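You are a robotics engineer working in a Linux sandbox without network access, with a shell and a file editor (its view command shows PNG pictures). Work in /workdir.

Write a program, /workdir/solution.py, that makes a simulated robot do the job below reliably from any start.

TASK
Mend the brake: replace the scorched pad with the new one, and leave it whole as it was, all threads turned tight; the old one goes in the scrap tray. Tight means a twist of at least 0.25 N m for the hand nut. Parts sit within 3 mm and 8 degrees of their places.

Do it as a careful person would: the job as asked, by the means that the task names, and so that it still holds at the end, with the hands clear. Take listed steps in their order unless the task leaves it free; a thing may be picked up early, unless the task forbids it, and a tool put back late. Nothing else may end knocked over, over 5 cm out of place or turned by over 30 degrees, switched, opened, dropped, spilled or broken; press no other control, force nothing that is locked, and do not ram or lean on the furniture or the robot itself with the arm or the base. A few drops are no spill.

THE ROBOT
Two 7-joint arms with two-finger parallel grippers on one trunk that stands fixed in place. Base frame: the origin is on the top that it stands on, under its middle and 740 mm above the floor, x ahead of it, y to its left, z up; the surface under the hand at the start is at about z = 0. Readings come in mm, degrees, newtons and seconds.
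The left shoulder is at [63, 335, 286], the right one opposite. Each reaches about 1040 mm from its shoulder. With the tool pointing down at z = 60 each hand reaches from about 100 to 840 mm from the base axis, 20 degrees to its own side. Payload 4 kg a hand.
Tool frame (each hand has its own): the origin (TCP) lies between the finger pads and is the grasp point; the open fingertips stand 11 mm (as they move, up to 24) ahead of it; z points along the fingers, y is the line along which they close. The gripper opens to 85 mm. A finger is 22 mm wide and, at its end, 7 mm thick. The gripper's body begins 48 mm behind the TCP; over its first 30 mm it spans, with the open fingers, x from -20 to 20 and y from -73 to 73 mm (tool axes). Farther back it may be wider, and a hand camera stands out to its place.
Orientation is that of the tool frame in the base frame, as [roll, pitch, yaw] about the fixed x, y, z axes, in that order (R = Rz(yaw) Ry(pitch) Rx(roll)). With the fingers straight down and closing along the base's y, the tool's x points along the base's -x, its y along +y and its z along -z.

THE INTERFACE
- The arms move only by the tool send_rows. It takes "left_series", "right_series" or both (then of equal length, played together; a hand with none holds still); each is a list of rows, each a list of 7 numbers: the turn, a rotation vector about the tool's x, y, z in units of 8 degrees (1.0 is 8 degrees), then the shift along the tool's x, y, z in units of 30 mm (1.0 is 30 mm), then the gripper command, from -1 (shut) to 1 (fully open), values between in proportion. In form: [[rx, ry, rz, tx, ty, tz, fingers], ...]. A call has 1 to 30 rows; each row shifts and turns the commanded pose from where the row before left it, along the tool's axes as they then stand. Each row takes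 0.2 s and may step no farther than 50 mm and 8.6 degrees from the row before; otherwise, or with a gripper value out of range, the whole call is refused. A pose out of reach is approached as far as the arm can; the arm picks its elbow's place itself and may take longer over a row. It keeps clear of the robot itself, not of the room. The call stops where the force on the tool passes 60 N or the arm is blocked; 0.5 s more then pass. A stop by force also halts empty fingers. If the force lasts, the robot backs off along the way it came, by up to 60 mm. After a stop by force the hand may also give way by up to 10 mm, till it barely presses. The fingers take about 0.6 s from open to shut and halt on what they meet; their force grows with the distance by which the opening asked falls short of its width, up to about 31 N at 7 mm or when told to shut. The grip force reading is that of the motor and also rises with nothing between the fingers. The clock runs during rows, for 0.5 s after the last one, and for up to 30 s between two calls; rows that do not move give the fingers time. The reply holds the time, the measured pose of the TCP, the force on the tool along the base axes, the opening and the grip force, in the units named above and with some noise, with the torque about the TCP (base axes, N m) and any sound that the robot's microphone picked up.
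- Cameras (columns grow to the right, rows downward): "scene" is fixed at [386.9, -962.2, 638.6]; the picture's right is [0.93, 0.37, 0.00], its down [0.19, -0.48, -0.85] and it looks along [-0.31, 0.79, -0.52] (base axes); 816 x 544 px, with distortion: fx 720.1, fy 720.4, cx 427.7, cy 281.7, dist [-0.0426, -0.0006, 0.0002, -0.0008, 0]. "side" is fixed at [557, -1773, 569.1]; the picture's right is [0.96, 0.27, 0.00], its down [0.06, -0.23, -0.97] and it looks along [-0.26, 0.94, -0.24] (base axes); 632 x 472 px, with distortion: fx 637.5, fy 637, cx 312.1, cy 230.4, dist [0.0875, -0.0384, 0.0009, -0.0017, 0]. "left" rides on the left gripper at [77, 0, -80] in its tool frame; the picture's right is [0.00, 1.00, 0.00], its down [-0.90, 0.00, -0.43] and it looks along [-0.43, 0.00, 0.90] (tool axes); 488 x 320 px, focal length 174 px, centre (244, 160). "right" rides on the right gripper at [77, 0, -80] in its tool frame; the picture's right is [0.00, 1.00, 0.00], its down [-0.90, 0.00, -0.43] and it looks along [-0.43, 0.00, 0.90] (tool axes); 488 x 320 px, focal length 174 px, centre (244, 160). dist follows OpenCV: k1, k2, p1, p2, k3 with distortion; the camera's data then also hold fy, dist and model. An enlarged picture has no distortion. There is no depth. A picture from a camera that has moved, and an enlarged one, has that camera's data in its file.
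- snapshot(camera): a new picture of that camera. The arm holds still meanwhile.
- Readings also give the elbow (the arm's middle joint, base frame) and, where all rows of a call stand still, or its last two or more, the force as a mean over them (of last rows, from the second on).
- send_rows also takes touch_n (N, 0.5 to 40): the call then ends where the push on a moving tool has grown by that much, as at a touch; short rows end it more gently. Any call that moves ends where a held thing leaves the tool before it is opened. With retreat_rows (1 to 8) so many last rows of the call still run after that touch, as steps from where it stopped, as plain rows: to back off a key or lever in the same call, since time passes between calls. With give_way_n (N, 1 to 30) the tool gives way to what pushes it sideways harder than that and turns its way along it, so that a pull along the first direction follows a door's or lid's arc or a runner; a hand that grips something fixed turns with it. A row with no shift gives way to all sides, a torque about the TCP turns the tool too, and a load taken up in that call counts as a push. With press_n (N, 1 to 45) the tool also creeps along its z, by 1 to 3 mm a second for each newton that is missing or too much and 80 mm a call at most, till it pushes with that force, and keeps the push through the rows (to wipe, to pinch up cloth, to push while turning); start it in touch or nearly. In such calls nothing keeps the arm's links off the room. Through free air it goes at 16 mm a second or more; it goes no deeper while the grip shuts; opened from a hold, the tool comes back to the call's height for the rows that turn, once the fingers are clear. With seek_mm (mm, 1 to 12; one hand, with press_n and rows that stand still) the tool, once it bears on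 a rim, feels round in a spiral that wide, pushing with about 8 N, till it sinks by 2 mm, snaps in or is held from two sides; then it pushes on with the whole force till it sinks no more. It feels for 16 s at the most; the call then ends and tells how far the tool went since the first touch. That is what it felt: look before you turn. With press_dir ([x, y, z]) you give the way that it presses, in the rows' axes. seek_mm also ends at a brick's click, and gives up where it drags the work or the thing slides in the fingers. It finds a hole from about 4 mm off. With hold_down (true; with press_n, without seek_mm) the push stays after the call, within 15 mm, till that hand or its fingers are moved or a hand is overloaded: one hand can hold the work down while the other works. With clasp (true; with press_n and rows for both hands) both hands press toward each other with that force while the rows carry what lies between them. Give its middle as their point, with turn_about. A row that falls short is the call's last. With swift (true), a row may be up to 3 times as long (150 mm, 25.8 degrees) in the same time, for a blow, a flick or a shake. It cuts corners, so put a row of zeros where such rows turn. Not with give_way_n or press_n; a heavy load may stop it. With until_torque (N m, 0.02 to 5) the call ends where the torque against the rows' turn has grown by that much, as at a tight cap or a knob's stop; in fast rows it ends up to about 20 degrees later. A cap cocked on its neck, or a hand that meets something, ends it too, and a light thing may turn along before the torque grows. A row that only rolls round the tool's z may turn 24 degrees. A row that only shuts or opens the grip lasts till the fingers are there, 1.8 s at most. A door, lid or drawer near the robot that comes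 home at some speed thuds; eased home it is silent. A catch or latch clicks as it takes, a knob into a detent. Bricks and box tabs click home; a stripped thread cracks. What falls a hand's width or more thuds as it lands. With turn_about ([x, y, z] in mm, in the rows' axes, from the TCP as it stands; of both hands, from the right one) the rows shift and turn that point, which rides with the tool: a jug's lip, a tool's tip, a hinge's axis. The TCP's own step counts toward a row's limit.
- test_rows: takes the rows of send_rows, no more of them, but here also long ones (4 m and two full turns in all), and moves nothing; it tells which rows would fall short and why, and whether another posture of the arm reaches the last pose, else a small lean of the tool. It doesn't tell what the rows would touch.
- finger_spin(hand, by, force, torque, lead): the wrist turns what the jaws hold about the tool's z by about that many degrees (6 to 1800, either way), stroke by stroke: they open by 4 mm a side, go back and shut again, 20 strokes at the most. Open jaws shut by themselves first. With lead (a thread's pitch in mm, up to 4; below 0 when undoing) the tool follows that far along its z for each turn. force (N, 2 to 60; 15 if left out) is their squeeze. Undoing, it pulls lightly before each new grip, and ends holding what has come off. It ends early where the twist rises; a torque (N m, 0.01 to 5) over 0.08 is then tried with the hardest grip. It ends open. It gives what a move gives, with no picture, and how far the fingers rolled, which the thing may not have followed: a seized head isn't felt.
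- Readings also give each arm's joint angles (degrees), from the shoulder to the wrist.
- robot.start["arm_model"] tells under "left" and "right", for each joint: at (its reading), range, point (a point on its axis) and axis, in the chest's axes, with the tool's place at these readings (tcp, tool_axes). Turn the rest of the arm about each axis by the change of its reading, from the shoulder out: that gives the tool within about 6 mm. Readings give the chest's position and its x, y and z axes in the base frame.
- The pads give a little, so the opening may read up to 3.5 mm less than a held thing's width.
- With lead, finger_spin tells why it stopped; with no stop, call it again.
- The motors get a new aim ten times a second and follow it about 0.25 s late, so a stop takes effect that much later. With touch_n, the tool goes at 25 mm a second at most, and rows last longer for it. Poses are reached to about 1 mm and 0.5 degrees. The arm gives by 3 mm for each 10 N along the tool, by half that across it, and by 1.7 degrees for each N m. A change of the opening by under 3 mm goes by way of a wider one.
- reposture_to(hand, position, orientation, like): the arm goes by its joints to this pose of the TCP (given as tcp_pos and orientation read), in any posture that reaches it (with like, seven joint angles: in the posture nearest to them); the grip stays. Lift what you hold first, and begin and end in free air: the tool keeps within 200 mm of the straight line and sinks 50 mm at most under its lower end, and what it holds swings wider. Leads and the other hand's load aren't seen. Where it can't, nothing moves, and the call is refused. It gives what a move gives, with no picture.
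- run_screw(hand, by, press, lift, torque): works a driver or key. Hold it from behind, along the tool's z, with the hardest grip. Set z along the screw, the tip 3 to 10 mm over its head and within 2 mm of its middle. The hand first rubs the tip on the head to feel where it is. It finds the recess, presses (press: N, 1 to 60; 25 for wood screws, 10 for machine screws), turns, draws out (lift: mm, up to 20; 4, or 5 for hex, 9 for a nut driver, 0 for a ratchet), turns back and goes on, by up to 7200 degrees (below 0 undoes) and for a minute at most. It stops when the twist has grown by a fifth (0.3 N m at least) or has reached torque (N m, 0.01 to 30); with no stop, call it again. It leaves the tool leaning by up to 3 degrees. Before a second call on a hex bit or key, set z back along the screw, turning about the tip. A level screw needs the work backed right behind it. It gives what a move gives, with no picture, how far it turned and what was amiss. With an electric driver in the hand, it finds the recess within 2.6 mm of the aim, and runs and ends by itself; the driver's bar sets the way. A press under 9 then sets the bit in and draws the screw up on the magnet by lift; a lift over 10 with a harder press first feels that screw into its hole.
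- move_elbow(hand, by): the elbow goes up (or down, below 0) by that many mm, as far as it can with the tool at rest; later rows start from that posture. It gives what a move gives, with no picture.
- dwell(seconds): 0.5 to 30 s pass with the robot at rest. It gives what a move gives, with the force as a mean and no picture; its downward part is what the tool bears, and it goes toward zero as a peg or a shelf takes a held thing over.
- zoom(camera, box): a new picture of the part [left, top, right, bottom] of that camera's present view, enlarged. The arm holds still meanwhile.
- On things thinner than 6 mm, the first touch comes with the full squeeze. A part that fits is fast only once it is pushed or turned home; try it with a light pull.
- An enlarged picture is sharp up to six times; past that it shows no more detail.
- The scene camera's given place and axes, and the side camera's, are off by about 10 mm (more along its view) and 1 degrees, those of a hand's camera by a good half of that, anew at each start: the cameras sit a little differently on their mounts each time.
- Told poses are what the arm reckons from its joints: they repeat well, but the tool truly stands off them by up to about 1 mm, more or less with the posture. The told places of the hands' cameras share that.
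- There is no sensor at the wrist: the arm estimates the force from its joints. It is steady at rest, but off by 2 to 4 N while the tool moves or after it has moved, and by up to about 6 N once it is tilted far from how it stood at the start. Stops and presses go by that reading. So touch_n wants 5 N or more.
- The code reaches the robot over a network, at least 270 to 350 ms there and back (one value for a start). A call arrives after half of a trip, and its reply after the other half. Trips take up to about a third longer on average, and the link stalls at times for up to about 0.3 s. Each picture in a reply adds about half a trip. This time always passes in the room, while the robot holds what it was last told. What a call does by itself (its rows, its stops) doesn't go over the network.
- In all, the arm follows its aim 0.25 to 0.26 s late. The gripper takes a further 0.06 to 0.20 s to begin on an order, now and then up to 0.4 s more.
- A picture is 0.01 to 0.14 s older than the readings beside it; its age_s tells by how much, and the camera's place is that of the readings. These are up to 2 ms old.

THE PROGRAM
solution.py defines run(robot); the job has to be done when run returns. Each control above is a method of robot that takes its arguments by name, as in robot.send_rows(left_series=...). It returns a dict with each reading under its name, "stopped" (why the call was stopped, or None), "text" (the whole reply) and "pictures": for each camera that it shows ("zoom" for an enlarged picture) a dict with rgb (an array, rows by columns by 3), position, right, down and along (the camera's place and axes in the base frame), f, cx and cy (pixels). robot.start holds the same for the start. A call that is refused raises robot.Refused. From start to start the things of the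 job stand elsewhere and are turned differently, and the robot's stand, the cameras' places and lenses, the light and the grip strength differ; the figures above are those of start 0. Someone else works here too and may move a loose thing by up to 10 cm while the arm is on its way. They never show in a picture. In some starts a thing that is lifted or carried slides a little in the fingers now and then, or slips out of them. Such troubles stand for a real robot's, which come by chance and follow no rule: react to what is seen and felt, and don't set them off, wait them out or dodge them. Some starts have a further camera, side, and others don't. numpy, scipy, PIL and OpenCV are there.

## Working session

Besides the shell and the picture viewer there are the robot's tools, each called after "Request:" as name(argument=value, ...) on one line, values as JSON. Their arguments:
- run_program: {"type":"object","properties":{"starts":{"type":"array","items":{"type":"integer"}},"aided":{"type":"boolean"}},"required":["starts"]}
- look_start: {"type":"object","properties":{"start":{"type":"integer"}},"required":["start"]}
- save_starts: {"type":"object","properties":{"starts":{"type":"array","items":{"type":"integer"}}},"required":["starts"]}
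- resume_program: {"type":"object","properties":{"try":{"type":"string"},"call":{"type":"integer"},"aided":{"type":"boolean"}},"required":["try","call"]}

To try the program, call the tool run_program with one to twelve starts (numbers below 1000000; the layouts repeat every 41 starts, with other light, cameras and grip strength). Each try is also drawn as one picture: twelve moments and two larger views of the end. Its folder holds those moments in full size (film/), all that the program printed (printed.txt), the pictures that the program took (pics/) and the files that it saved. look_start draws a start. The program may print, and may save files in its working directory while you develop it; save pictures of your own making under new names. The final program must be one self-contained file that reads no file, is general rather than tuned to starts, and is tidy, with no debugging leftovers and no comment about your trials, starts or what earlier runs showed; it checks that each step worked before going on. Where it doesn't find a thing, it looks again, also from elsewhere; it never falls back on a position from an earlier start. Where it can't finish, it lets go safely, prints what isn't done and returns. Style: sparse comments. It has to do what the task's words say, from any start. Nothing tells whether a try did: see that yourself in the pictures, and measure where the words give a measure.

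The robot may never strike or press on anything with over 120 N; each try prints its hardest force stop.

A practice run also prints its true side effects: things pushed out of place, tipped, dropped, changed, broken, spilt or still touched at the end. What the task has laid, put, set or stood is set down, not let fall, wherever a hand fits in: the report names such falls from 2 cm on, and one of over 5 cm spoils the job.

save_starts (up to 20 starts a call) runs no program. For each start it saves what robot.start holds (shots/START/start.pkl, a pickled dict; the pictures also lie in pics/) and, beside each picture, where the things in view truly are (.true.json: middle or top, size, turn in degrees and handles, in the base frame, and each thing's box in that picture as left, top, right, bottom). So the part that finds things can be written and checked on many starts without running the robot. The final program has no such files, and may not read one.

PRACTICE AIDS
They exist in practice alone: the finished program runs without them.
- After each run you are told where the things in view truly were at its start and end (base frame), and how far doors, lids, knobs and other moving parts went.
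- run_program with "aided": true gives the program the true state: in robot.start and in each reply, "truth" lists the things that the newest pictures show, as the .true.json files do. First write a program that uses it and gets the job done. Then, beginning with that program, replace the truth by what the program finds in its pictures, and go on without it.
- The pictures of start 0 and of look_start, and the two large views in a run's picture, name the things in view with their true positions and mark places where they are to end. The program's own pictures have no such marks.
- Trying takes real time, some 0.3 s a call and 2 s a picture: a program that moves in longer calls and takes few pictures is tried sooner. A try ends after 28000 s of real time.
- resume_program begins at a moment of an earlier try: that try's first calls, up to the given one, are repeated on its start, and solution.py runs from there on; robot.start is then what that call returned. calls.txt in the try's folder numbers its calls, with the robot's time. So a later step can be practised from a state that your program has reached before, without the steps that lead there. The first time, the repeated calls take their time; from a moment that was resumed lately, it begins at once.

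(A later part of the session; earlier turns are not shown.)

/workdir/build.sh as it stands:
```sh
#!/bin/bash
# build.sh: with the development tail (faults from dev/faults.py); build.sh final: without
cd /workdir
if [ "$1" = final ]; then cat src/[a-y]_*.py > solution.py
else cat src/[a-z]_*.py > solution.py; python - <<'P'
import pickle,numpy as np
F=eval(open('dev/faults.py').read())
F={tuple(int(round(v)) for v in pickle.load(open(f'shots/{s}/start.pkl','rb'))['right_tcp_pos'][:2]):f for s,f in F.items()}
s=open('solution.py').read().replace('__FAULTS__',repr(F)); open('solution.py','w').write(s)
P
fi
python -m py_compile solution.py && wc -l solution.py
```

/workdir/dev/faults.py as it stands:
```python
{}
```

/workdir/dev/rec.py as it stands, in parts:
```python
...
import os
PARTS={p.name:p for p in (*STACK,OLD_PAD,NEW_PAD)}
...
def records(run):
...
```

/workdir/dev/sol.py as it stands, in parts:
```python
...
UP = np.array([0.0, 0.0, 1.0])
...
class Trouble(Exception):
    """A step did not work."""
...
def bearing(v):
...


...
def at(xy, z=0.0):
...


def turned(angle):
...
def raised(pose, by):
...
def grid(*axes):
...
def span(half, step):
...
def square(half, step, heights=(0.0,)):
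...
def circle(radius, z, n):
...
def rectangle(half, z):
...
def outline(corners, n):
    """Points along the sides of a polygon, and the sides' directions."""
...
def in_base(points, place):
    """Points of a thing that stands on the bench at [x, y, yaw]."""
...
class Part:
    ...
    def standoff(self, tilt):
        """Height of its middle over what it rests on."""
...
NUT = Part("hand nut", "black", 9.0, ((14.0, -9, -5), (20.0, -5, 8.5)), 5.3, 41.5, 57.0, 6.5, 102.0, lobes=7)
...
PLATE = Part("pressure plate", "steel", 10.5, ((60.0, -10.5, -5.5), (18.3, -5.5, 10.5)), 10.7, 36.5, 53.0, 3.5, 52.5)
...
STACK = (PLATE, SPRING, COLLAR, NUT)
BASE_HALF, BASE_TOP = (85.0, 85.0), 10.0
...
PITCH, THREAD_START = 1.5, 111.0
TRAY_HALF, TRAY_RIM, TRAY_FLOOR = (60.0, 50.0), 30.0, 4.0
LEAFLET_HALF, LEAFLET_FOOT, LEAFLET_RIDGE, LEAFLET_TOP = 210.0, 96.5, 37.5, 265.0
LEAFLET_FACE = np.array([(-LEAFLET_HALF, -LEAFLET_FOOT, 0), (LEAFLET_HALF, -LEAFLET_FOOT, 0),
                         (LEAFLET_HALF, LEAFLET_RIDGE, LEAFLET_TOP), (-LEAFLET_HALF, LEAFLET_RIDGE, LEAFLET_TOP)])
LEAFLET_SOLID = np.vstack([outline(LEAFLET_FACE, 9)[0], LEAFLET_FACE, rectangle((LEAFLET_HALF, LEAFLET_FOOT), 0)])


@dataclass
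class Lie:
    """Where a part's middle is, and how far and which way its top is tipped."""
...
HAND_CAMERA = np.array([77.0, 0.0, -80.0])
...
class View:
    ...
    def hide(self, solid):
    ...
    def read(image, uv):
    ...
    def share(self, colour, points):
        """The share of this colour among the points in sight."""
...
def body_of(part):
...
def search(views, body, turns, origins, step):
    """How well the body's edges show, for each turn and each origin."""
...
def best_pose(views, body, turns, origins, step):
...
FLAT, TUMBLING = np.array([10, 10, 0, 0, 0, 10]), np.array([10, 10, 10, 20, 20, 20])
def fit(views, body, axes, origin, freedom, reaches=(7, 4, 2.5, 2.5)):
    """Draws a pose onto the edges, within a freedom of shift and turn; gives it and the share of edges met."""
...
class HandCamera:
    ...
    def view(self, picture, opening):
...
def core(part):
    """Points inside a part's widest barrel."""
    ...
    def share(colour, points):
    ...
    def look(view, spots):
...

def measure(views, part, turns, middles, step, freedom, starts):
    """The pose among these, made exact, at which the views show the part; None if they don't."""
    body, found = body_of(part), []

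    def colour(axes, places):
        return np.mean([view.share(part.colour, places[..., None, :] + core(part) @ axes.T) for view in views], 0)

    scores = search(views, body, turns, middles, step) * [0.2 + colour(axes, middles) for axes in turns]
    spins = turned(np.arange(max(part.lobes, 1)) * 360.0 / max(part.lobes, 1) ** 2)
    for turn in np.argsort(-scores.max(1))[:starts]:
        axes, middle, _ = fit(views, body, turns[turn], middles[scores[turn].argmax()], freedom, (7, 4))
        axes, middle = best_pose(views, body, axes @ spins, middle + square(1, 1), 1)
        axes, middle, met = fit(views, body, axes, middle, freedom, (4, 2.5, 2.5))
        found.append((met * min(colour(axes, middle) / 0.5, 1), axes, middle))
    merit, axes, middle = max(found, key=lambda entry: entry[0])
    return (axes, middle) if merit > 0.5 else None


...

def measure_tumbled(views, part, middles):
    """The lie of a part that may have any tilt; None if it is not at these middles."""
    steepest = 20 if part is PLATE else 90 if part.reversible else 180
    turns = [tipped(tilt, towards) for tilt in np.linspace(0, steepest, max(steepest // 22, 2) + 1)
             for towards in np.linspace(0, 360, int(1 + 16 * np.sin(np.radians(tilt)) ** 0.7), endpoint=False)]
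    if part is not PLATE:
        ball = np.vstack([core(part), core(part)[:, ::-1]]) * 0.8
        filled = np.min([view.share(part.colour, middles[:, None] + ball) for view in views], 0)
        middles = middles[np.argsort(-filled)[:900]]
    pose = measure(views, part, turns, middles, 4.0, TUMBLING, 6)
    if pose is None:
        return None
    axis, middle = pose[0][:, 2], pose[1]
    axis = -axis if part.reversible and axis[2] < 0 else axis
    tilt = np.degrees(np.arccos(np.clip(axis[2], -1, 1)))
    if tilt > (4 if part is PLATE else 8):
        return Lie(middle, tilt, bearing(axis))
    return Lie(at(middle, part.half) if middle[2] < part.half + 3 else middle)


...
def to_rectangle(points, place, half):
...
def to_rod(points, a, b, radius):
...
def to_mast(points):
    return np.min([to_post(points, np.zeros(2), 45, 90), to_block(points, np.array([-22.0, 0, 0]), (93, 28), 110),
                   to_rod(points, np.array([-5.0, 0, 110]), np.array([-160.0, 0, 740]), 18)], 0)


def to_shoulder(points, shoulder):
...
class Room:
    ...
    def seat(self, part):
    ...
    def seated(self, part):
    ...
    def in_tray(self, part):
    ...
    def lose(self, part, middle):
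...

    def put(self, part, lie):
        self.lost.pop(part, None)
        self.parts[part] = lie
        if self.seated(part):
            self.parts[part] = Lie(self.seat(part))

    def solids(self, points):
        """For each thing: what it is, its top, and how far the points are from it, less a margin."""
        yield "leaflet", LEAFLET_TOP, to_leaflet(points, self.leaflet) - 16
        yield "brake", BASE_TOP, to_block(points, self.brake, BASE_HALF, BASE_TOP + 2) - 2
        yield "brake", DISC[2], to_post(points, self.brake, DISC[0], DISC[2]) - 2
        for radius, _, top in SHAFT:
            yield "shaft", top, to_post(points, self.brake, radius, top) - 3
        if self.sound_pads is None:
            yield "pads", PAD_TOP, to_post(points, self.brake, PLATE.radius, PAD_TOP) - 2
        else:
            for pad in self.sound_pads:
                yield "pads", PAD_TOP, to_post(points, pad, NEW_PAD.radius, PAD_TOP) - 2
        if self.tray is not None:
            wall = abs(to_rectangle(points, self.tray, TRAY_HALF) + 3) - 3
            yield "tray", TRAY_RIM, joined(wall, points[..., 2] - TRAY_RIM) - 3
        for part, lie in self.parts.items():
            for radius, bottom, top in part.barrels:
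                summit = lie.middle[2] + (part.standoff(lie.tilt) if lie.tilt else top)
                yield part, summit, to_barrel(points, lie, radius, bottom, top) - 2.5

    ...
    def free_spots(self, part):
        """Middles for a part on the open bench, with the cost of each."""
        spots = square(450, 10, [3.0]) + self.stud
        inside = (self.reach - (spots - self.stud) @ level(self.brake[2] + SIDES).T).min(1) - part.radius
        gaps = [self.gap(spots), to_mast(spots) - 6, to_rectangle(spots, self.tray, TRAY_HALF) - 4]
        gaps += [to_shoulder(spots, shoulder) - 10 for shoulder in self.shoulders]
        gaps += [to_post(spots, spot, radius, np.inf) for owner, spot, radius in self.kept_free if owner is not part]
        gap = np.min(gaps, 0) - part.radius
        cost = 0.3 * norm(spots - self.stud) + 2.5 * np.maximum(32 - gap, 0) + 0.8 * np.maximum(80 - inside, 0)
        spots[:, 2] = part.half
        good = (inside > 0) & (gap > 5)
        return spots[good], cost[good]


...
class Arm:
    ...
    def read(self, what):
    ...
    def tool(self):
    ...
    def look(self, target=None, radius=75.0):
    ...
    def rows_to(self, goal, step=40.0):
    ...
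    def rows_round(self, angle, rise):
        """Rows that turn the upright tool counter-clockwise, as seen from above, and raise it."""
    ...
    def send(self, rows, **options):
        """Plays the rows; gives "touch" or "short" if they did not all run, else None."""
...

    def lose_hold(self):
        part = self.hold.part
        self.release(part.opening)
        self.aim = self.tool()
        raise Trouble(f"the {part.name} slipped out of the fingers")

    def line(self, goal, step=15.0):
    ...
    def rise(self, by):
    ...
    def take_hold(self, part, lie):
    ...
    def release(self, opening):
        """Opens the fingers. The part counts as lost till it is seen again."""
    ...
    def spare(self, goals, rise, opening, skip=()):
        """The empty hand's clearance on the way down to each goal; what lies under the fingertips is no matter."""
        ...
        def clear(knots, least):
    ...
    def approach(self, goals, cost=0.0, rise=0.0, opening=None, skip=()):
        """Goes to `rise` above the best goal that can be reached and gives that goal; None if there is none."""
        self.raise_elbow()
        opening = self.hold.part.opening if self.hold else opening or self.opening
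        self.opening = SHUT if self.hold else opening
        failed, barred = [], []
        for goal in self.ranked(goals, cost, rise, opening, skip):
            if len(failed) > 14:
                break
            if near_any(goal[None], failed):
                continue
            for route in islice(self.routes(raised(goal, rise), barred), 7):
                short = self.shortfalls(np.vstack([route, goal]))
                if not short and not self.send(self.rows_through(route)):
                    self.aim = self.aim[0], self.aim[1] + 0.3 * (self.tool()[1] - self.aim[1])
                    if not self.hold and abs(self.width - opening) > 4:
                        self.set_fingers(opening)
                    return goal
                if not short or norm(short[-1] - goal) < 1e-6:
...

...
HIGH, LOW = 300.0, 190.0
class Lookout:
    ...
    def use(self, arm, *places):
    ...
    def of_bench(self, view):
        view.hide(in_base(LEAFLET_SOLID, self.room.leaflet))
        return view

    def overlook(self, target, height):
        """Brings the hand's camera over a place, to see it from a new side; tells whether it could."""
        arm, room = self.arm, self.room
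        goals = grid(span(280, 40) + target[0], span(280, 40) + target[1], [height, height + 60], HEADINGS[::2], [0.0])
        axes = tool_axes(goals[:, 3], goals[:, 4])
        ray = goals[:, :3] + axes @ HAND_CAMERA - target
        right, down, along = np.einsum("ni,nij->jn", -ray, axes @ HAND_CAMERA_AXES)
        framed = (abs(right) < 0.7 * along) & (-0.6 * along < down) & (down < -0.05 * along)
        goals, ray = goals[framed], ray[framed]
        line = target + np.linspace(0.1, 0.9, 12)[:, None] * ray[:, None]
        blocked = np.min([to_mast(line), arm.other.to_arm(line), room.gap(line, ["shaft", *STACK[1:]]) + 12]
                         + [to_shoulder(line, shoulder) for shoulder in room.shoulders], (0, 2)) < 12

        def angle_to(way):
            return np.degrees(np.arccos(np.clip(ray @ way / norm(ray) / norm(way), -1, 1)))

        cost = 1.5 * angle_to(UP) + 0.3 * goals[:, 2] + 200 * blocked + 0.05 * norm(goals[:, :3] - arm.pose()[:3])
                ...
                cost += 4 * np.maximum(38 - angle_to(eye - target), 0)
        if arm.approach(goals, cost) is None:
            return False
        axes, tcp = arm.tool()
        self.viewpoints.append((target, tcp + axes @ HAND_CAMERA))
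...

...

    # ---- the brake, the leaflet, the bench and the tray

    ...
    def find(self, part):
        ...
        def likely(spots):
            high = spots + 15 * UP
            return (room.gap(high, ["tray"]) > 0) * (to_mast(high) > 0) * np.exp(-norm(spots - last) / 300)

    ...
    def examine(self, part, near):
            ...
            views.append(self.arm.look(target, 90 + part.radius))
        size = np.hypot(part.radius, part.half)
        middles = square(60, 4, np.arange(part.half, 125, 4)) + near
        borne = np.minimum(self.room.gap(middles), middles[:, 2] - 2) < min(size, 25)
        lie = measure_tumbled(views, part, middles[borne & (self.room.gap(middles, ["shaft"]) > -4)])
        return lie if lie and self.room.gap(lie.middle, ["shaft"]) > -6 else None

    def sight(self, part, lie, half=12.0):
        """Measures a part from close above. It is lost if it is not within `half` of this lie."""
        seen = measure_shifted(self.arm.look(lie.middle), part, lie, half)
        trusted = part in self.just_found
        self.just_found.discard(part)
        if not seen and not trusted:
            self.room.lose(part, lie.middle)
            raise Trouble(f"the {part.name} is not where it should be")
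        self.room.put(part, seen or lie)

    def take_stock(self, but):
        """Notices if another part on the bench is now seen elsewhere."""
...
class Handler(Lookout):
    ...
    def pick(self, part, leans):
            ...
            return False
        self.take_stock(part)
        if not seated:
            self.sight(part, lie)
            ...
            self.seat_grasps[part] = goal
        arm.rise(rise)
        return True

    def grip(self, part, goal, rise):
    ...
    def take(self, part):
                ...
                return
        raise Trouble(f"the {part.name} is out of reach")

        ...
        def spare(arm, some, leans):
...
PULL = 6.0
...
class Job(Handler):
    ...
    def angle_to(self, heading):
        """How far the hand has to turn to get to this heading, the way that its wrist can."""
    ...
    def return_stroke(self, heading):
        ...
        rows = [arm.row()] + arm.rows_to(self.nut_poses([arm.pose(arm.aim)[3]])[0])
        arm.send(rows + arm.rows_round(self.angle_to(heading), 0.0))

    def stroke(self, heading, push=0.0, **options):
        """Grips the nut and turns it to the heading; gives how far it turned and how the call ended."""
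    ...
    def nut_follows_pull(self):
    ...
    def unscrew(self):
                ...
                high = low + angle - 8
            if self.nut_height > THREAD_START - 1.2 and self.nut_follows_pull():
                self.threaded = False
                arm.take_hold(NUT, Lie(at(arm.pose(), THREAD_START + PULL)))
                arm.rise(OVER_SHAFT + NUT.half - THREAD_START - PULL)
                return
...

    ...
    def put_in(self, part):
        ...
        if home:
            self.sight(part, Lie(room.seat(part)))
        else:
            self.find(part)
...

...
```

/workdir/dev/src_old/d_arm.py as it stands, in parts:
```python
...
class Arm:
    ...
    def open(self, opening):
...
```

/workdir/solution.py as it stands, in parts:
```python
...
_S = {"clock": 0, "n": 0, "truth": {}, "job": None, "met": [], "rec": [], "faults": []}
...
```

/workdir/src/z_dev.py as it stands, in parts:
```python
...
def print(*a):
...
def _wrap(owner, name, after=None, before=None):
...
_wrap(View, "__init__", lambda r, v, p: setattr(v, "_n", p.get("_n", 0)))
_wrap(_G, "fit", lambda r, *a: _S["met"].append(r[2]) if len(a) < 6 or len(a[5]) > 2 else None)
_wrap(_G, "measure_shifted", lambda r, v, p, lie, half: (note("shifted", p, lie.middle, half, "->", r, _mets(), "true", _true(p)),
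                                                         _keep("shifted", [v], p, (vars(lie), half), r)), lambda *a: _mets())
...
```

```bash
cd /workdir && cat > dev/ed.py <<'P'
import glob
def sub(old,new,n=1):
    hits=[f for f in sorted(glob.glob('/workdir/src/*.py')) if old in open(f).read()]
    assert len(hits)==1,(hits,old)
    s=open(hits[0]).read(); assert s.count(old)==n,(s.count(old),old)
    open(hits[0],'w').write(s.replace(old,new))
def block(first,nxt,new):
    """replace from `first` up to (not including) `nxt`; nxt None = to the end of file"""
    hits=[f for f in sorted(glob.glob('/workdir/src/*.py')) if first in open(f).read()]
    assert len(hits)==1,(hits,first)
    s=open(hits[0]).read(); assert s.count(first)==1
    a=s.index(first); b=len(s) if nxt is None else s.index(nxt,a+1)
    open(hits[0],'w').write(s[:a]+new+s[b:])
P
cd dev && python - <<'P'
from ed import *
block('def measure(views','def measure_tumbled', '''def measure(views, part, turns, middles, step, freedom, starts, least=0.45):
    """The pose among these, made exact, at which all views show the part; None if they don't."""
    body, found = body_of(part), []

    def colours(axes, places):
        return [view.share(part.colour, places[..., None, :] + core(part) @ axes.T) for view in views]

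    scores = search(views, body, turns, middles, step) * [0.2 + np.mean(colours(axes, middles), 0) for axes in turns]
    spins = turned(np.arange(max(part.lobes, 1)) * 360.0 / max(part.lobes, 1) ** 2)
    for turn in np.argsort(-scores.max(1))[:starts]:
        axes, middle, _ = fit(views, body, turns[turn], middles[scores[turn].argmax()], freedom, (7, 4))
        axes, middle = best_pose(views, body, axes @ spins, middle + square(1, 1), 1)
        axes, middle, _ = fit(views, body, axes, middle, freedom, (4, 2.5, 2.5))
        shown = min(search([view], body, [axes], middle + square(1.5, 0.5) @ view.axes.T, 0).max() for view in views)
        found.append((shown * min(max(colours(axes, middle)) / 0.3, 1), axes, middle))
    merit, axes, middle = max(found, key=lambda entry: entry[0])
    return (axes, middle) if merit > least else None


def measure_shifted(view, part, lie, half, least=0.45):
    """The lie of a part that has at most been shifted by `half`; None if it is not there."""
    pose = measure([view], part, [lie.axes], square(half, 2) + lie.middle, 2, FLAT, 1, least)
    return pose and Lie(pose[1], lie.tilt, lie.towards)


''')
block('        filled = np.min(','    pose = measure(views, part, turns, middles, 4.0','''        filled = np.prod([0.1 + view.share(part.colour, middles[:, None] + ball) for view in views], 0)
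        middles = middles[np.argsort(-filled)[:900]]
''')
block('    if tilt > (4 if part is PLATE else 8):',None,'''    return Lie(middle, tilt, bearing(axis)) if tilt > (4 if part is PLATE else 14) else Lie(middle)
''')
sub('''LEAFLET_SOLID = np.vstack([outline(LEAFLET_FACE, 9)[0], LEAFLET_FACE, rectangle((LEAFLET_HALF, LEAFLET_FOOT), 0)])
''','''LEAFLET_SOLID = np.vstack([outline(LEAFLET_FACE, 9)[0], LEAFLET_FACE, rectangle((LEAFLET_HALF, LEAFLET_FOOT), 0)])
MAST_ROD = np.array([(-5.0, 0, 110), (-160, 0, 740)])
MAST_SOLIDS = (np.vstack([circle(46, z, 12) for z in (0, 90)]), grid([-117, 73], [-30, 30], [85, 125]),
               (np.linspace(*MAST_ROD, 20)[:, None] + circle(21, 0, 8)).reshape(-1, 3))
''')
sub('''                   to_rod(points, np.array([-5.0, 0, 110]), np.array([-160.0, 0, 740]), 18)], 0)''','''                   to_rod(points, *MAST_ROD, 18)], 0)''')
sub('''        view.hide(in_base(LEAFLET_SOLID, self.room.leaflet))
''','''        for solid in (in_base(LEAFLET_SOLID, self.room.leaflet), *MAST_SOLIDS):
            view.hide(solid)
''')
block('    def put(self, part, lie):','    def solids','''    def put(self, part, lie):
        self.lost.pop(part, None)
        self.parts[part] = lie
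        resting = part.standoff(lie.tilt) + TRAY_FLOOR * self.in_tray(part)
        if self.seated(part):
            self.parts[part] = Lie(self.seat(part))
        elif abs(lie.middle[2] - resting) < 7 and to_rectangle(lie.middle, self.brake, BASE_HALF) > part.radius:
            self.parts[part] = Lie(at(lie.middle, resting), lie.tilt, lie.towards)

    def could_rest(self, part, middles):
        """Whether the part would be on something, and not inside it."""
        gap = self.gap(middles, ["shaft"] * bool(part.bore))
        borne = np.minimum(self.gap(middles), middles[..., 2] - 2) < min(np.hypot(part.radius, part.half), 25) + 2
        return borne & (gap > part.half - 6.5) & (self.to_robot(middles) > 5)

    def to_robot(self, points):
        return np.min([to_mast(points)] + [to_shoulder(points, shoulder) for shoulder in self.shoulders], 0)

''')
sub('''        gaps = [self.gap(spots), to_mast(spots) - 6, to_rectangle(spots, self.tray, TRAY_HALF) - 4]
        gaps += [to_shoulder(spots, shoulder) - 10 for shoulder in self.shoulders]
''','''        gaps = [self.gap(spots), self.to_robot(spots) - 8, to_rectangle(spots, self.tray, TRAY_HALF) - 4]
''')
block('    def overlook(self','        goals = grid(span(280','''    def overlook(self, target, height):
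        """Brings a hand's camera over a place, to see it from a new side; tells whether it could."""
        for arm in (self.arm, self.arm.other)[:1 if self.arm.hold else 2]:
            goals, cost = self.lookouts(arm, target, height)
            if not (arm.spare(goals, 0, arm.opening, ["arm"]) > 0).any():
                continue
            self.use(arm, target)
            if arm.approach(goals, cost) is not None:
                axes, tcp = arm.tool()
                self.viewpoints.append((target, tcp + axes @ HAND_CAMERA))
                return True
        return False

    def lookouts(self, arm, target, height):
        """Tool poses from which the hand's camera sees a place, and their costs."""
''')
block('        blocked = np.min([to_mast(line)','        def angle_to(way)','''        blocked = np.min([self.room.to_robot(line), self.room.gap(line, ["shaft", *STACK[1:]]) + 12], (0, 2)) < 12

''')
block('        if arm.approach(goals, cost) is None:\n            return False\n        axes, tcp = arm.tool()','    # ---- the brake, the leaflet','''        return goals, cost

    def widen_search(self, place):
        """Adds a view of the bench round a place, from a new side."""
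        self.overlook(at(place, 20), HIGH)
        self.views = self.views[-8:] + [self.of_bench(self.arm.look())]

''')
sub('(room.gap(high, ["tray"]) > 0) * (to_mast(high) > 0)','(room.gap(high, ["tray"]) > 0) * (room.to_robot(high) > 0)')
block('        size = np.hypot(part.radius, part.half)',None,'''        middles = square(60, 4, np.arange(part.half, 125, 4)) + near
        lie = measure_tumbled(views, part, middles[self.room.could_rest(part, middles)])
        return lie if lie and self.room.could_rest(part, lie.middle + square(2, 2, span(2, 2))).any() else None

    def sight(self, part, lie, half=12.0, least=0.45):
        """Measures a part from close above. It is lost if it is not within `half` of this lie."""
        seen = measure_shifted(self.arm.look(lie.middle), part, lie, half, least)
        trusted = part in self.just_found
        self.just_found.discard(part)
        if not seen and not trusted:
            self.room.lose(part, lie.middle)
            raise Trouble(f"the {part.name} is not where it should be")
        self.room.put(part, seen or lie)
''')
sub('''        self.take_stock(part)
''','')
sub('''        arm.rise(rise)
        return True
''','''        if arm.send(arm.rows_to(raised(goal, rise), 5.0), touch_n=22):
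            arm.release(part.opening)
            arm.line(raised(goal, rise))
            raise Trouble(f"the {part.name} does not come free")
        return True
''')
sub('''        raise Trouble(f"the {part.name} is out of reach")''','''        self.room.lose(part, self.room.parts[part].middle)
        raise Trouble(f"the {part.name} is out of reach")''')
sub('''            self.sight(part, Lie(room.seat(part)))
''','''            self.sight(part, Lie(room.seat(part)), least=0.3)
''')
sub('''                    self.aim = self.aim[0], self.aim[1] + 0.3 * (self.tool()[1] - self.aim[1])
''','''                    self.mend_drift()
''')
sub('''    def lose_hold(self):''','''    def mend_drift(self):
        self.aim = self.aim[0], self.aim[1] + 0.3 * (self.tool()[1] - self.aim[1])

    def lose_hold(self):''')
sub('''        arm.send(rows + arm.rows_round(self.angle_to(heading), 0.0))
''','''        arm.send(rows + arm.rows_round(self.angle_to(heading), 0.0))
        arm.mend_drift()
''')
sub('''            if self.nut_height > THREAD_START - 1.2 and self.nut_follows_pull():
                self.threaded = False
                arm.take_hold(NUT, Lie(at(arm.pose(), THREAD_START + PULL)))
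''','''            below = arm.pose()[2] - THREAD_START
            if self.nut_height > THREAD_START - 1.2 and self.nut_follows_pull():
                self.threaded = False
                arm.take_hold(NUT, Lie(arm.pose()[:3] - below * UP))
''')
# dev tail
sub('''_wrap(_G, "measure_shifted", lambda r, v, p, lie, half: (''','''_wrap(_G, "measure_shifted", lambda r, v, p, lie, half, *a: (''')
sub('''_wrap(_G, "fit", lambda r, *a: _S["met"].append(r[2]) if len(a) < 6 or len(a[5]) > 2 else None)''',
'''_wrap(_G, "fit", lambda r, *a: _S["met"].append(r[2]) if len(a) > 5 and len(a[5]) > 3 else None)
_wrap(_G, "search", lambda r, *a: _S["met"].append(r.max()) if a[4] == 0 else None)''')
P
cd .. && ./build.sh && cd dev && cat > re_m.py <<'P'
from rec import *
import sol
S=[]; _s=sol.search
def search2(*a):
    r=_s(*a)
    if a[4]==0: S.append(r.max())
    return r
sol.search=search2
def again(r):
    S.clear(); p=PARTS[r['part']]; V=r['load'](); t=time.time()
    g=sol.measure_shifted(V[0],p,Lie(**r['arg'][0]),r['arg'][1]) if r['kind']=='shifted' else sol.measure_tumbled(V,p,r['arg'].astype(float))
    m=np.reshape(S,(-1,len(V))).min(1)
    return V,g,m,time.time()-t
if __name__=='__main__':
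  for run in sys.argv[2:]:
    for r in records(run):
        if r['kind']=='shifted' and r['arg'][1] in (8,110) or r['kind'][0] not in sys.argv[1]: continue
        V,g,m,t=again(r); T=r['truth']
        print(run,r['n'],r['kind'][:4],'%-14s'%r['part'],g and (g.middle-T['centre'],round(g.tilt)),'true tilt',T['tilt'],' '.join('%.2f'%x for x in m),'%.1fs'%t)
P
python re_m.py st 014_start0 014_start1
```

```text
1920 solution.py
014_start0 33 tumb new pad        (array([0.2, 0.5, 4.5]), 0) true tilt 0 0.68 0.68 0.65 0.67 0.67 0.66 1.5s
014_start0 36 shif hand nut       (array([-1.1, -0. ,  0. ]), 0) true tilt 0 0.66 0.1s
014_start0 39 shif hand nut       (array([ 1.5, -0.1,  0. ]), 0) true tilt 0 0.65 0.1s
014_start0 85 shif hand nut       (array([-0.1, -0.1,  0. ]), 0) true tilt 0 0.64 0.1s
014_start0 97 shif thrust collar  (array([ 0.6, -0.3,  0. ]), 0) true tilt 0 0.67 0.1s
014_start0 109 shif brake spring   (array([0.6, 0.3, 0. ]), 0) true tilt 0 0.67 0.1s
014_start0 122 shif pressure plate (array([-0.6, -0.1, -0.5]), 0) true tilt 0 0.62 0.1s
014_start0 138 shif scorched pad   (array([-0.5, -0.6,  0. ]), 0) true tilt 0 0.79 0.1s
014_start0 142 shif new pad        (array([3.3, 1.9, 4.5]), 0) true tilt 0 0.56 0.1s
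014_start0 152 shif new pad        (array([ 0.4, -0.3,  0. ]), 0) true tilt 0 0.60 0.1s
014_start0 164 tumb hand nut       (array([ 15.8, 123.7,  11.2]), 69) true tilt 0 0.54 0.44 0.36 0.34 0.39 0.34 3.3s
014_start0 168 shif new pad        (array([ 0.6, -0.5,  0. ]), 0) true tilt 0 0.70 0.1s
014_start0 179 shif new pad        None true tilt 0 0.42 0.1s
014_start0 183 shif pressure plate (array([-0.4,  0.1, -0.5]), 0) true tilt 0 0.67 0.1s
014_start0 196 shif pressure plate (array([-0. , -0.8, -0.5]), 0) true tilt 0 0.51 0.1s
014_start0 201 shif brake spring   (array([0.3, 0.4, 0. ]), 0) true tilt 0 0.65 0.2s
014_start0 211 shif brake spring   (array([-0.6, -0. ,  0. ]), 0) true tilt 0 0.58 0.2s
014_start0 215 shif thrust collar  (array([ 0.5, -0.2,  0. ]), 0) true tilt 0 0.67 0.1s
014_start0 225 shif thrust collar  (array([-0.1, -0.2,  0. ]), 0) true tilt 0 0.68 0.1s
014_start1 33 tumb new pad        None true tilt 0 0.29 0.22 0.35 0.35 0.27 0.25 1.8s
014_start1 36 shif hand nut       (array([-1.2,  0.1,  0. ]), 0) true tilt 0 0.60 0.1s
014_start1 39 shif hand nut       (array([0.3, 0.8, 0. ]), 0) true tilt 0 0.59 0.1s
014_start1 79 shif hand nut       (array([-0.2,  0.2,  0. ]), 0) true tilt 0 0.63 0.1s
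014_start1 91 shif thrust collar  (array([-0.1, -0.5,  0. ]), 0) true tilt 0 0.68 0.1s
014_start1 103 tumb hand nut       None true tilt 0 0.22 0.17 0.19 0.15 0.17 0.15 3.4s
014_start1 109 tumb hand nut       None true tilt 0 0.15 0.07 0.04 0.05 0.16 0.07 3.3s
014_start1 115 tumb hand nut       None true tilt 0 0.17 0.14 0.14 0.10 0.22 0.30 3.4s
014_start1 126 tumb hand nut       (array([0.5, 0.9, 1.4]), 0) true tilt 0 0.74 0.75 0.74 0.66 0.74 0.75 3.3s
014_start1 138 shif brake spring   (array([-0.3,  0.8,  0. ]), 0) true tilt 0 0.67 0.1s
014_start1 150 shif pressure plate (array([-0.4,  0.5, -0.5]), 0) true tilt 0 0.58 0.1s
014_start1 167 tumb brake spring   (array([-0.5, -0.3,  2.7]), 0) true tilt 0 0.71 0.66 0.71 0.72 0.52 0.60 2.4s
014_start1 183 shif scorched pad   (array([-0.2,  0.5,  0. ]), 0) true tilt 0 0.76 0.1s
014_start1 187 shif new pad        None true tilt 0 0.19 0.1s
014_start1 209 tumb new pad        (array([-276.6,  253.9,   23.1]), 0) true tilt 0 0.70 0.70 0.68 0.68 0.71 0.71 1.5s
014_start1 215 tumb new pad        (array([-203.8,  235.3,   23.3]), 0) true tilt 0 0.70 0.63 0.65 0.68 0.43 0.67 1.5s
014_start1 221 tumb new pad        (array([-223.8,  307.5,   24.9]), 0) true tilt 0 0.66 0.60 0.34 0.52 0.27 0.33 1.6s
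014_start1 232 tumb new pad        (array([-267.1,  299.7,   24.9]), 0) true tilt 0 0.52 0.56 0.26 0.41 0.55 0.25 1.6s
014_start1 238 tumb new pad        (array([-265.8,  297.6,   24.7]), 0) true tilt 0 0.61 0.30 0.68 0.27 0.26 0.37 1.4s
014_start1 244 tumb new pad        (array([-276.4,  254.9,   28. ]), 25) true tilt 0 0.24 0.29 0.41 0.35 0.39 0.48 1.4s
014_start1 248 shif new pad        None true tilt 0 0.31 0.1s
014_start1 262 tumb new pad        (array([-224.3,  309.8,   25.6]), 0) true tilt 0 0.53 0.56 0.61 0.27 0.45 0.29 1.4s
014_start1 268 tumb new pad        (array([-191.7,  278.8,   23.8]), 0) true tilt 0 0.70 0.61 0.66 0.59 0.70 0.46 1.4s
014_start1 274 tumb new pad        (array([-226.2,  311. ,   29.5]), 26) true tilt 0 0.48 0.29 0.34 0.47 0.29 0.28 1.6s
014_start1 278 shif new pad        None true tilt 0 0.44 0.1s
014_start1 292 tumb new pad        (array([-276.5,  255.1,   24.5]), 0) true tilt 0 0.72 0.72 0.71 0.66 0.70 0.72 1.4s
014_start1 298 tumb new pad        (array([-203.2,  235.2,   23. ]), 0) true tilt 0 0.71 0.67 0.66 0.67 0.66 0.70 1.5s
014_start1 304 tumb new pad        None true tilt 0 0.30 0.32 0.35 0.43 0.26 0.32 1.6s
```

```bash
cd /workdir/dev && python - <<'P'
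from ed import *
sub("pose = measure(views, part, turns, middles, 4.0, TUMBLING, 6)","pose = measure(views, part, turns, middles, 4.0, TUMBLING, 6, 0.5)")
sub("freedom, starts, least=0.45):","freedom, starts, least):")
P
cd .. && ./build.sh
```

```text
1920 solution.py
```

Request:
run_program(starts=[0,1,5,11,12,13,28,7], aided=true)

```text
start 0: the program ran to its end; ended at 576 s after 253 calls; force stops 0; side effects: none; picture: runs/015_start0/film.png
truly, at the start (base frame, mm): new pad middle [150.0, -355.0, 10.0], turned 147.0 degrees; pad middle [137.0, -208.0, 32.0], turned -45.0 degrees; pressure plate middle [106.0, -177.0, 52.0], turned -45.0 degrees; brake spring middle [106.0, -177.0, 73.0], turned -45.0 degrees; thrust collar middle [106.0, -177.0, 88.0], turned -45.0 degrees; hand nut middle [106.0, -177.0, 102.0], turned -45.0 degrees; scorched pad middle [95.0, -219.0, 32.0], turned -45.0 degrees; scrap tray top [259.0, -286.0, 4.0], turned -175.0 degrees; leaflet middle [323.0, -2.0, 133.0], turned -39.0 degrees
truly, at the end (base frame, mm): new pad middle [94.0, -219.0, 32.0], turned -154.0 degrees; pad middle [137.0, -208.0, 32.0], turned -45.0 degrees; pressure plate middle [106.0, -177.0, 52.0], turned 105.0 degrees; brake spring middle [106.0, -177.0, 73.0], turned -30.0 degrees; thrust collar middle [106.0, -177.0, 88.0], turned -46.0 degrees; hand nut middle [106.0, -177.0, 102.0], turned -6.0 degrees; scorched pad middle [258.0, -288.0, 14.0], turned -41.0 degrees; scrap tray top [259.0, -286.0, 4.0], turned -175.0 degrees; scrap tray middle [259.0, -286.0, 15.0], turned -175.0 degrees; leaflet middle [323.0, -2.0, 133.0], turned -39.0 degrees
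[253] The brake is mended.

start 1: the program ran to its end; ended at 618 s after 280 calls; force stops 0; side effects: none; picture: runs/015_start1/film.png
truly, at the start (base frame, mm): new pad middle [446.0, -549.0, 10.0], turned -177.0 degrees; pad middle [243.0, -314.0, 32.0], turned -45.0 degrees; pad middle [255.0, -272.0, 32.0], turned -45.0 degrees; pad middle [223.0, -240.0, 32.0], turned -45.0 degrees; pad middle [181.0, -252.0, 32.0], turned -45.0 degrees; pressure plate middle [212.0, -283.0, 52.0], turned -45.0 degrees; brake spring middle [212.0, -283.0, 73.0], turned -45.0 degrees; thrust collar middle [212.0, -283.0, 88.0], turned -45.0 degrees; hand nut middle [212.0, -283.0, 102.0], turned -45.0 degrees; scorched pad middle [201.0, -325.0, 32.0], turned -45.0 degrees; scrap tray top [343.0, -363.0, 4.0], turned 52.0 degrees; leaflet middle [412.0, -86.0, 133.0], turned -30.0 degrees; scrap tray middle [343.0, -363.0, 15.0], turned 52.0 degrees
truly, at the end (base frame, mm): new pad middle [201.0, -326.0, 32.0], turned -142.0 degrees; pad middle [243.0, -314.0, 32.0], turned -45.0 degrees; pad middle [255.0, -272.0, 32.0], turned -45.0 degrees; pad middle [223.0, -240.0, 32.0], turned -45.0 degrees; pad middle [181.0, -252.0, 32.0], turned -45.0 degrees; pressure plate middle [212.0, -283.0, 52.0], turned -45.0 degrees; brake spring middle [213.0, -283.0, 73.0], turned -31.0 degrees; thrust collar middle [212.0, -283.0, 88.0], turned -45.0 degrees; hand nut middle [212.0, -283.0, 102.0], turned 105.0 degrees; scorched pad middle [342.0, -360.0, 14.0], turned -4.0 degrees; scrap tray top [343.0, -363.0, 4.0], turned 52.0 degrees; scrap tray middle [343.0, -363.0, 15.0], turned 52.0 degrees; leaflet middle [412.0, -86.0, 133.0], turned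 -30.0 degrees
[158] Setback: the new pad is not where it should be.
[263] Setback: the scorched pad is not where it should be.
[280] The brake is mended.

start 5: the program ran to its end; ended at 614 s after 265 calls; force stops 0; side effects: none; picture: runs/015_start5/film.png
truly, at the start (base frame, mm): new pad middle [270.0, -402.0, 10.0], turned 105.0 degrees; pad middle [243.0, -314.0, 32.0], turned -45.0 degrees; pad middle [255.0, -272.0, 32.0], turned -45.0 degrees; pad middle [223.0, -240.0, 32.0], turned -45.0 degrees; pad middle [181.0, -252.0, 32.0], turned -45.0 degrees; pressure plate middle [212.0, -283.0, 52.0], turned -45.0 degrees; brake spring middle [212.0, -283.0, 73.0], turned -45.0 degrees; thrust collar middle [212.0, -283.0, 88.0], turned -45.0 degrees; hand nut middle [212.0, -283.0, 102.0], turned -45.0 degrees; scorched pad middle [201.0, -325.0, 32.0], turned -45.0 degrees; scrap tray top [370.0, -511.0, 4.0], turned 14.0 degrees; leaflet middle [340.0, -122.0, 133.0], turned -36.0 degrees; scrap tray middle [370.0, -511.0, 15.0], turned 14.0 degrees
truly, at the end (base frame, mm): new pad middle [200.0, -325.0, 32.0], turned 79.0 degrees; pad middle [243.0, -314.0, 32.0], turned -45.0 degrees; pad middle [255.0, -272.0, 32.0], turned -45.0 degrees; pad middle [223.0, -240.0, 32.0], turned -45.0 degrees; pad middle [181.0, -252.0, 32.0], turned -45.0 degrees; pressure plate middle [212.0, -283.0, 52.0], turned -45.0 degrees; brake spring middle [212.0, -283.0, 73.0], turned -41.0 degrees; thrust collar middle [212.0, -283.0, 88.0], turned -157.0 degrees; hand nut middle [212.0, -283.0, 102.0], turned 108.0 degrees; scorched pad middle [366.0, -504.0, 14.0], turned -18.0 degrees; scrap tray top [370.0, -511.0, 4.0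], turned 14.0 degrees; leaflet middle [340.0, -122.0, 133.0], turned -36.0 degrees; scrap tray middle [370.0, -511.0, 15.0], turned 14.0 degrees
[88] Setback: the thrust collar slipped out of the fingers.
[265] The brake is mended.

start 11: the program ran to its end; ended at 575 s after 264 calls; force stops 0; side effects: none; picture: runs/015_start11/film.png
truly, at the start (base frame, mm): new pad middle [176.0, -457.0, 10.0], turned 138.0 degrees; pad middle [208.0, -279.0, 32.0], turned -45.0 degrees; pad middle [188.0, -205.0, 32.0], turned -45.0 degrees; pad middle [146.0, -216.0, 32.0], turned -45.0 degrees; pad middle [134.0, -259.0, 32.0], turned -45.0 degrees; pressure plate middle [177.0, -248.0, 52.0], turned -45.0 degrees; brake spring middle [177.0, -248.0, 73.0], turned -45.0 degrees; thrust collar middle [177.0, -248.0, 88.0], turned -45.0 degrees; hand nut middle [177.0, -248.0, 102.0], turned -45.0 degrees; scorched pad middle [165.0, -290.0, 32.0], turned -45.0 degrees; scrap tray top [308.0, -368.0, 4.0], turned 25.0 degrees; leaflet middle [421.0, -115.0, 133.0], turned -57.0 degrees; scrap tray middle [308.0, -368.0, 15.0], turned 25.0 degrees
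truly, at the end (base frame, mm): new pad middle [166.0, -290.0, 32.0], turned 13.0 degrees; pad middle [208.0, -279.0, 32.0], turned -45.0 degrees; pad middle [188.0, -205.0, 32.0], turned -45.0 degrees; pad middle [146.0, -216.0, 32.0], turned -45.0 degrees; pad middle [134.0, -259.0, 32.0], turned -46.0 degrees; pressure plate middle [177.0, -248.0, 52.0], turned -176.0 degrees; brake spring middle [177.0, -248.0, 73.0], turned -43.0 degrees; thrust collar middle [177.0, -248.0, 88.0], turned -51.0 degrees; hand nut middle [177.0, -248.0, 102.0], turned -10.0 degrees; scorched pad middle [308.0, -366.0, 14.0], turned -161.0 degrees; scrap tray top [308.0, -368.0, 4.0], turned 25.0 degrees; scrap tray middle [308.0, -368.0, 15.0], turned 25.0 degrees; leaflet middle [421.0, -115.0, 133.0], turned -57.0 degrees
[246] Setback: the scorched pad is not where it should be.
[264] The brake is mended.

start 12: the program ran to its end; ended at 528 s after 225 calls; force stops 0; side effects: none; picture: runs/015_start12/film.png
truly, at the start (base frame, mm): new pad middle [227.0, 22.0, 10.0], turned -146.0 degrees; pad middle [150.0, 106.0, 32.0], turned -90.0 degrees; pad middle [188.0, 128.0, 32.0], turned -90.0 degrees; pad middle [150.0, 194.0, 32.0], turned -90.0 degrees; pad middle [112.0, 172.0, 32.0], turned -90.0 degrees; pressure plate middle [150.0, 150.0, 52.0], turned -90.0 degrees; brake spring middle [150.0, 150.0, 73.0], turned -90.0 degrees; thrust collar middle [150.0, 150.0, 88.0], turned -90.0 degrees; hand nut middle [150.0, 150.0, 102.0], turned -90.0 degrees; scorched pad middle [112.0, 128.0, 32.0], turned -90.0 degrees; scrap tray top [210.0, -150.0, 4.0], turned -90.0 degrees; leaflet middle [476.0, 195.0, 133.0], turned -77.0 degrees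; scrap tray middle [210.0, -150.0, 15.0], turned -90.0 degrees
truly, at the end (base frame, mm): new pad middle [111.0, 128.0, 32.0], turned -135.0 degrees; pad middle [150.0, 106.0, 32.0], turned -90.0 degrees; pad middle [188.0, 128.0, 32.0], turned -90.0 degrees; pad middle [150.0, 194.0, 32.0], turned -90.0 degrees; pad middle [112.0, 172.0, 32.0], turned -90.0 degrees; pressure plate middle [150.0, 150.0, 52.0], turned -148.0 degrees; brake spring middle [150.0, 151.0, 73.0], turned -89.0 degrees; thrust collar middle [150.0, 150.0, 88.0], turned -88.0 degrees; hand nut middle [150.0, 150.0, 102.0], turned 43.0 degrees; scorched pad middle [210.0, -148.0, 14.0], turned -116.0 degrees; scrap tray top [210.0, -150.0, 4.0], turned -90.0 degrees; scrap tray middle [210.0, -150.0, 15.0], turned -90.0 degrees
[225] The brake is mended.

start 13: the program ran to its end; ended at 554 s after 249 calls; force stops 0; side effects: none; picture: runs/015_start13/film.png
truly, at the start (base frame, mm): new pad middle [256.0, -526.0, 10.0], turned 86.0 degrees; pad middle [243.0, -314.0, 32.0], turned -45.0 degrees; pad middle [255.0, -272.0, 32.0], turned -45.0 degrees; pressure plate middle [212.0, -283.0, 52.0], turned -45.0 degrees; brake spring middle [212.0, -283.0, 73.0], turned -45.0 degrees; thrust collar middle [212.0, -283.0, 88.0], turned -45.0 degrees; hand nut middle [212.0, -283.0, 102.0], turned -45.0 degrees; scorched pad middle [201.0, -325.0, 32.0], turned -45.0 degrees; scrap tray top [467.0, -453.0, 4.0], turned -45.0 degrees; leaflet middle [389.0, -47.0, 133.0], turned -44.0 degrees; scrap tray middle [467.0, -453.0, 15.0], turned -45.0 degrees
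truly, at the end (base frame, mm): new pad middle [201.0, -325.0, 32.0], turned 118.0 degrees; pad middle [244.0, -314.0, 32.0], turned -45.0 degrees; pad middle [255.0, -272.0, 32.0], turned -45.0 degrees; pressure plate middle [213.0, -283.0, 52.0], turned -45.0 degrees; brake spring middle [212.0, -283.0, 73.0], turned -50.0 degrees; thrust collar middle [212.0, -283.0, 88.0], turned -47.0 degrees; hand nut middle [212.0, -283.0, 102.0], turned 102.0 degrees; scorched pad middle [468.0, -449.0, 14.0], turned 10.0 degrees; scrap tray top [467.0, -453.0, 4.0], turned -45.0 degrees; leaflet middle [389.0, -47.0, 133.0], turned -44.0 degrees; scrap tray middle [467.0, -453.0, 15.0], turned -45.0 degrees
[249] The brake is mended.

start 28: the program ran to its end; ended at 548 s after 240 calls; force stops 0; side effects: none; picture: runs/015_start28/film.png
truly, at the start (base frame, mm): new pad middle [2.0, 123.0, 10.0], turned -84.0 degrees; pad middle [181.0, 252.0, 32.0], turned -135.0 degrees; pad middle [223.0, 240.0, 32.0], turned -135.0 degrees; pad middle [243.0, 314.0, 32.0], turned -135.0 degrees; pad middle [201.0, 325.0, 32.0], turned -135.0 degrees; pressure plate middle [212.0, 283.0, 52.0], turned -135.0 degrees; brake spring middle [212.0, 283.0, 73.0], turned -135.0 degrees; thrust collar middle [212.0, 283.0, 88.0], turned -135.0 degrees; hand nut middle [212.0, 283.0, 102.0], turned -135.0 degrees; scorched pad middle [170.0, 294.0, 32.0], turned -135.0 degrees; scrap tray top [112.0, 151.0, 4.0], turned 47.0 degrees; leaflet middle [488.0, 147.0, 133.0], turned -129.0 degrees; scrap tray middle [112.0, 151.0, 15.0], turned 47.0 degrees
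truly, at the end (base frame, mm): new pad middle [170.0, 295.0, 32.0], turned -139.0 degrees; pad middle [181.0, 252.0, 32.0], turned -135.0 degrees; pad middle [243.0, 314.0, 32.0], turned -135.0 degrees; pad middle [201.0, 325.0, 32.0], turned -135.0 degrees; pressure plate middle [212.0, 283.0, 52.0], turned -46.0 degrees; brake spring middle [212.0, 283.0, 73.0], turned -136.0 degrees; thrust collar middle [212.0, 283.0, 88.0], turned -136.0 degrees; hand nut middle [212.0, 283.0, 102.0], turned 1.0 degrees; scorched pad middle [111.0, 151.0, 14.0], turned -139.0 degrees; scrap tray top [112.0, 151.0, 4.0], turned 47.0 degrees; scrap tray middle [112.0, 151.0, 15.0], turned 47.0 degrees
[136] Setback: the right arm finds no way there.
[240] The brake is mended.

start 7: the program ran to its end; ended at 596 s after 266 calls; force stops 0; side effects: none; picture: runs/015_start7/film.png
truly, at the start (base frame, mm): new pad middle [363.0, 327.0, 10.0], turned 89.0 degrees; pad middle [255.0, 271.0, 32.0], turned -135.0 degrees; pad middle [243.0, 314.0, 32.0], turned -135.0 degrees; pad middle [201.0, 325.0, 32.0], turned -135.0 degrees; pressure plate middle [212.0, 283.0, 52.0], turned -135.0 degrees; brake spring middle [212.0, 283.0, 73.0], turned -135.0 degrees; thrust collar middle [212.0, 283.0, 88.0], turned -135.0 degrees; hand nut middle [212.0, 283.0, 102.0], turned -135.0 degrees; scrap tray top [131.0, 120.0, 4.0], turned 85.0 degrees; leaflet middle [466.0, 93.0, 133.0], turned -148.0 degrees
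truly, at the end (base frame, mm): new pad middle [170.0, 294.0, 32.0], turned 47.0 degrees; pad middle [181.0, 252.0, 32.0], turned -135.0 degrees; pad middle [255.0, 271.0, 32.0], turned -135.0 degrees; pad middle [243.0, 314.0, 32.0], turned -135.0 degrees; pad middle [201.0, 325.0, 32.0], turned -135.0 degrees; pressure plate middle [212.0, 283.0, 52.0], turned -30.0 degrees; brake spring middle [212.0, 283.0, 73.0], turned -136.0 degrees; thrust collar middle [212.0, 283.0, 88.0], turned -126.0 degrees; hand nut middle [212.0, 283.0, 102.0], turned 29.0 degrees; scorched pad middle [131.0, 120.0, 14.0], turned -154.0 degrees; scrap tray top [131.0, 120.0, 4.0], turned 85.0 degrees; scrap tray middle [131.0, 120.0, 15.0], turned 85.0 degrees; leaflet middle [466.0, 93.0, 133.0], turned -148.0 degrees
[185] Setback: the thrust collar is not where it should be.
[266] The brake is mended.
```

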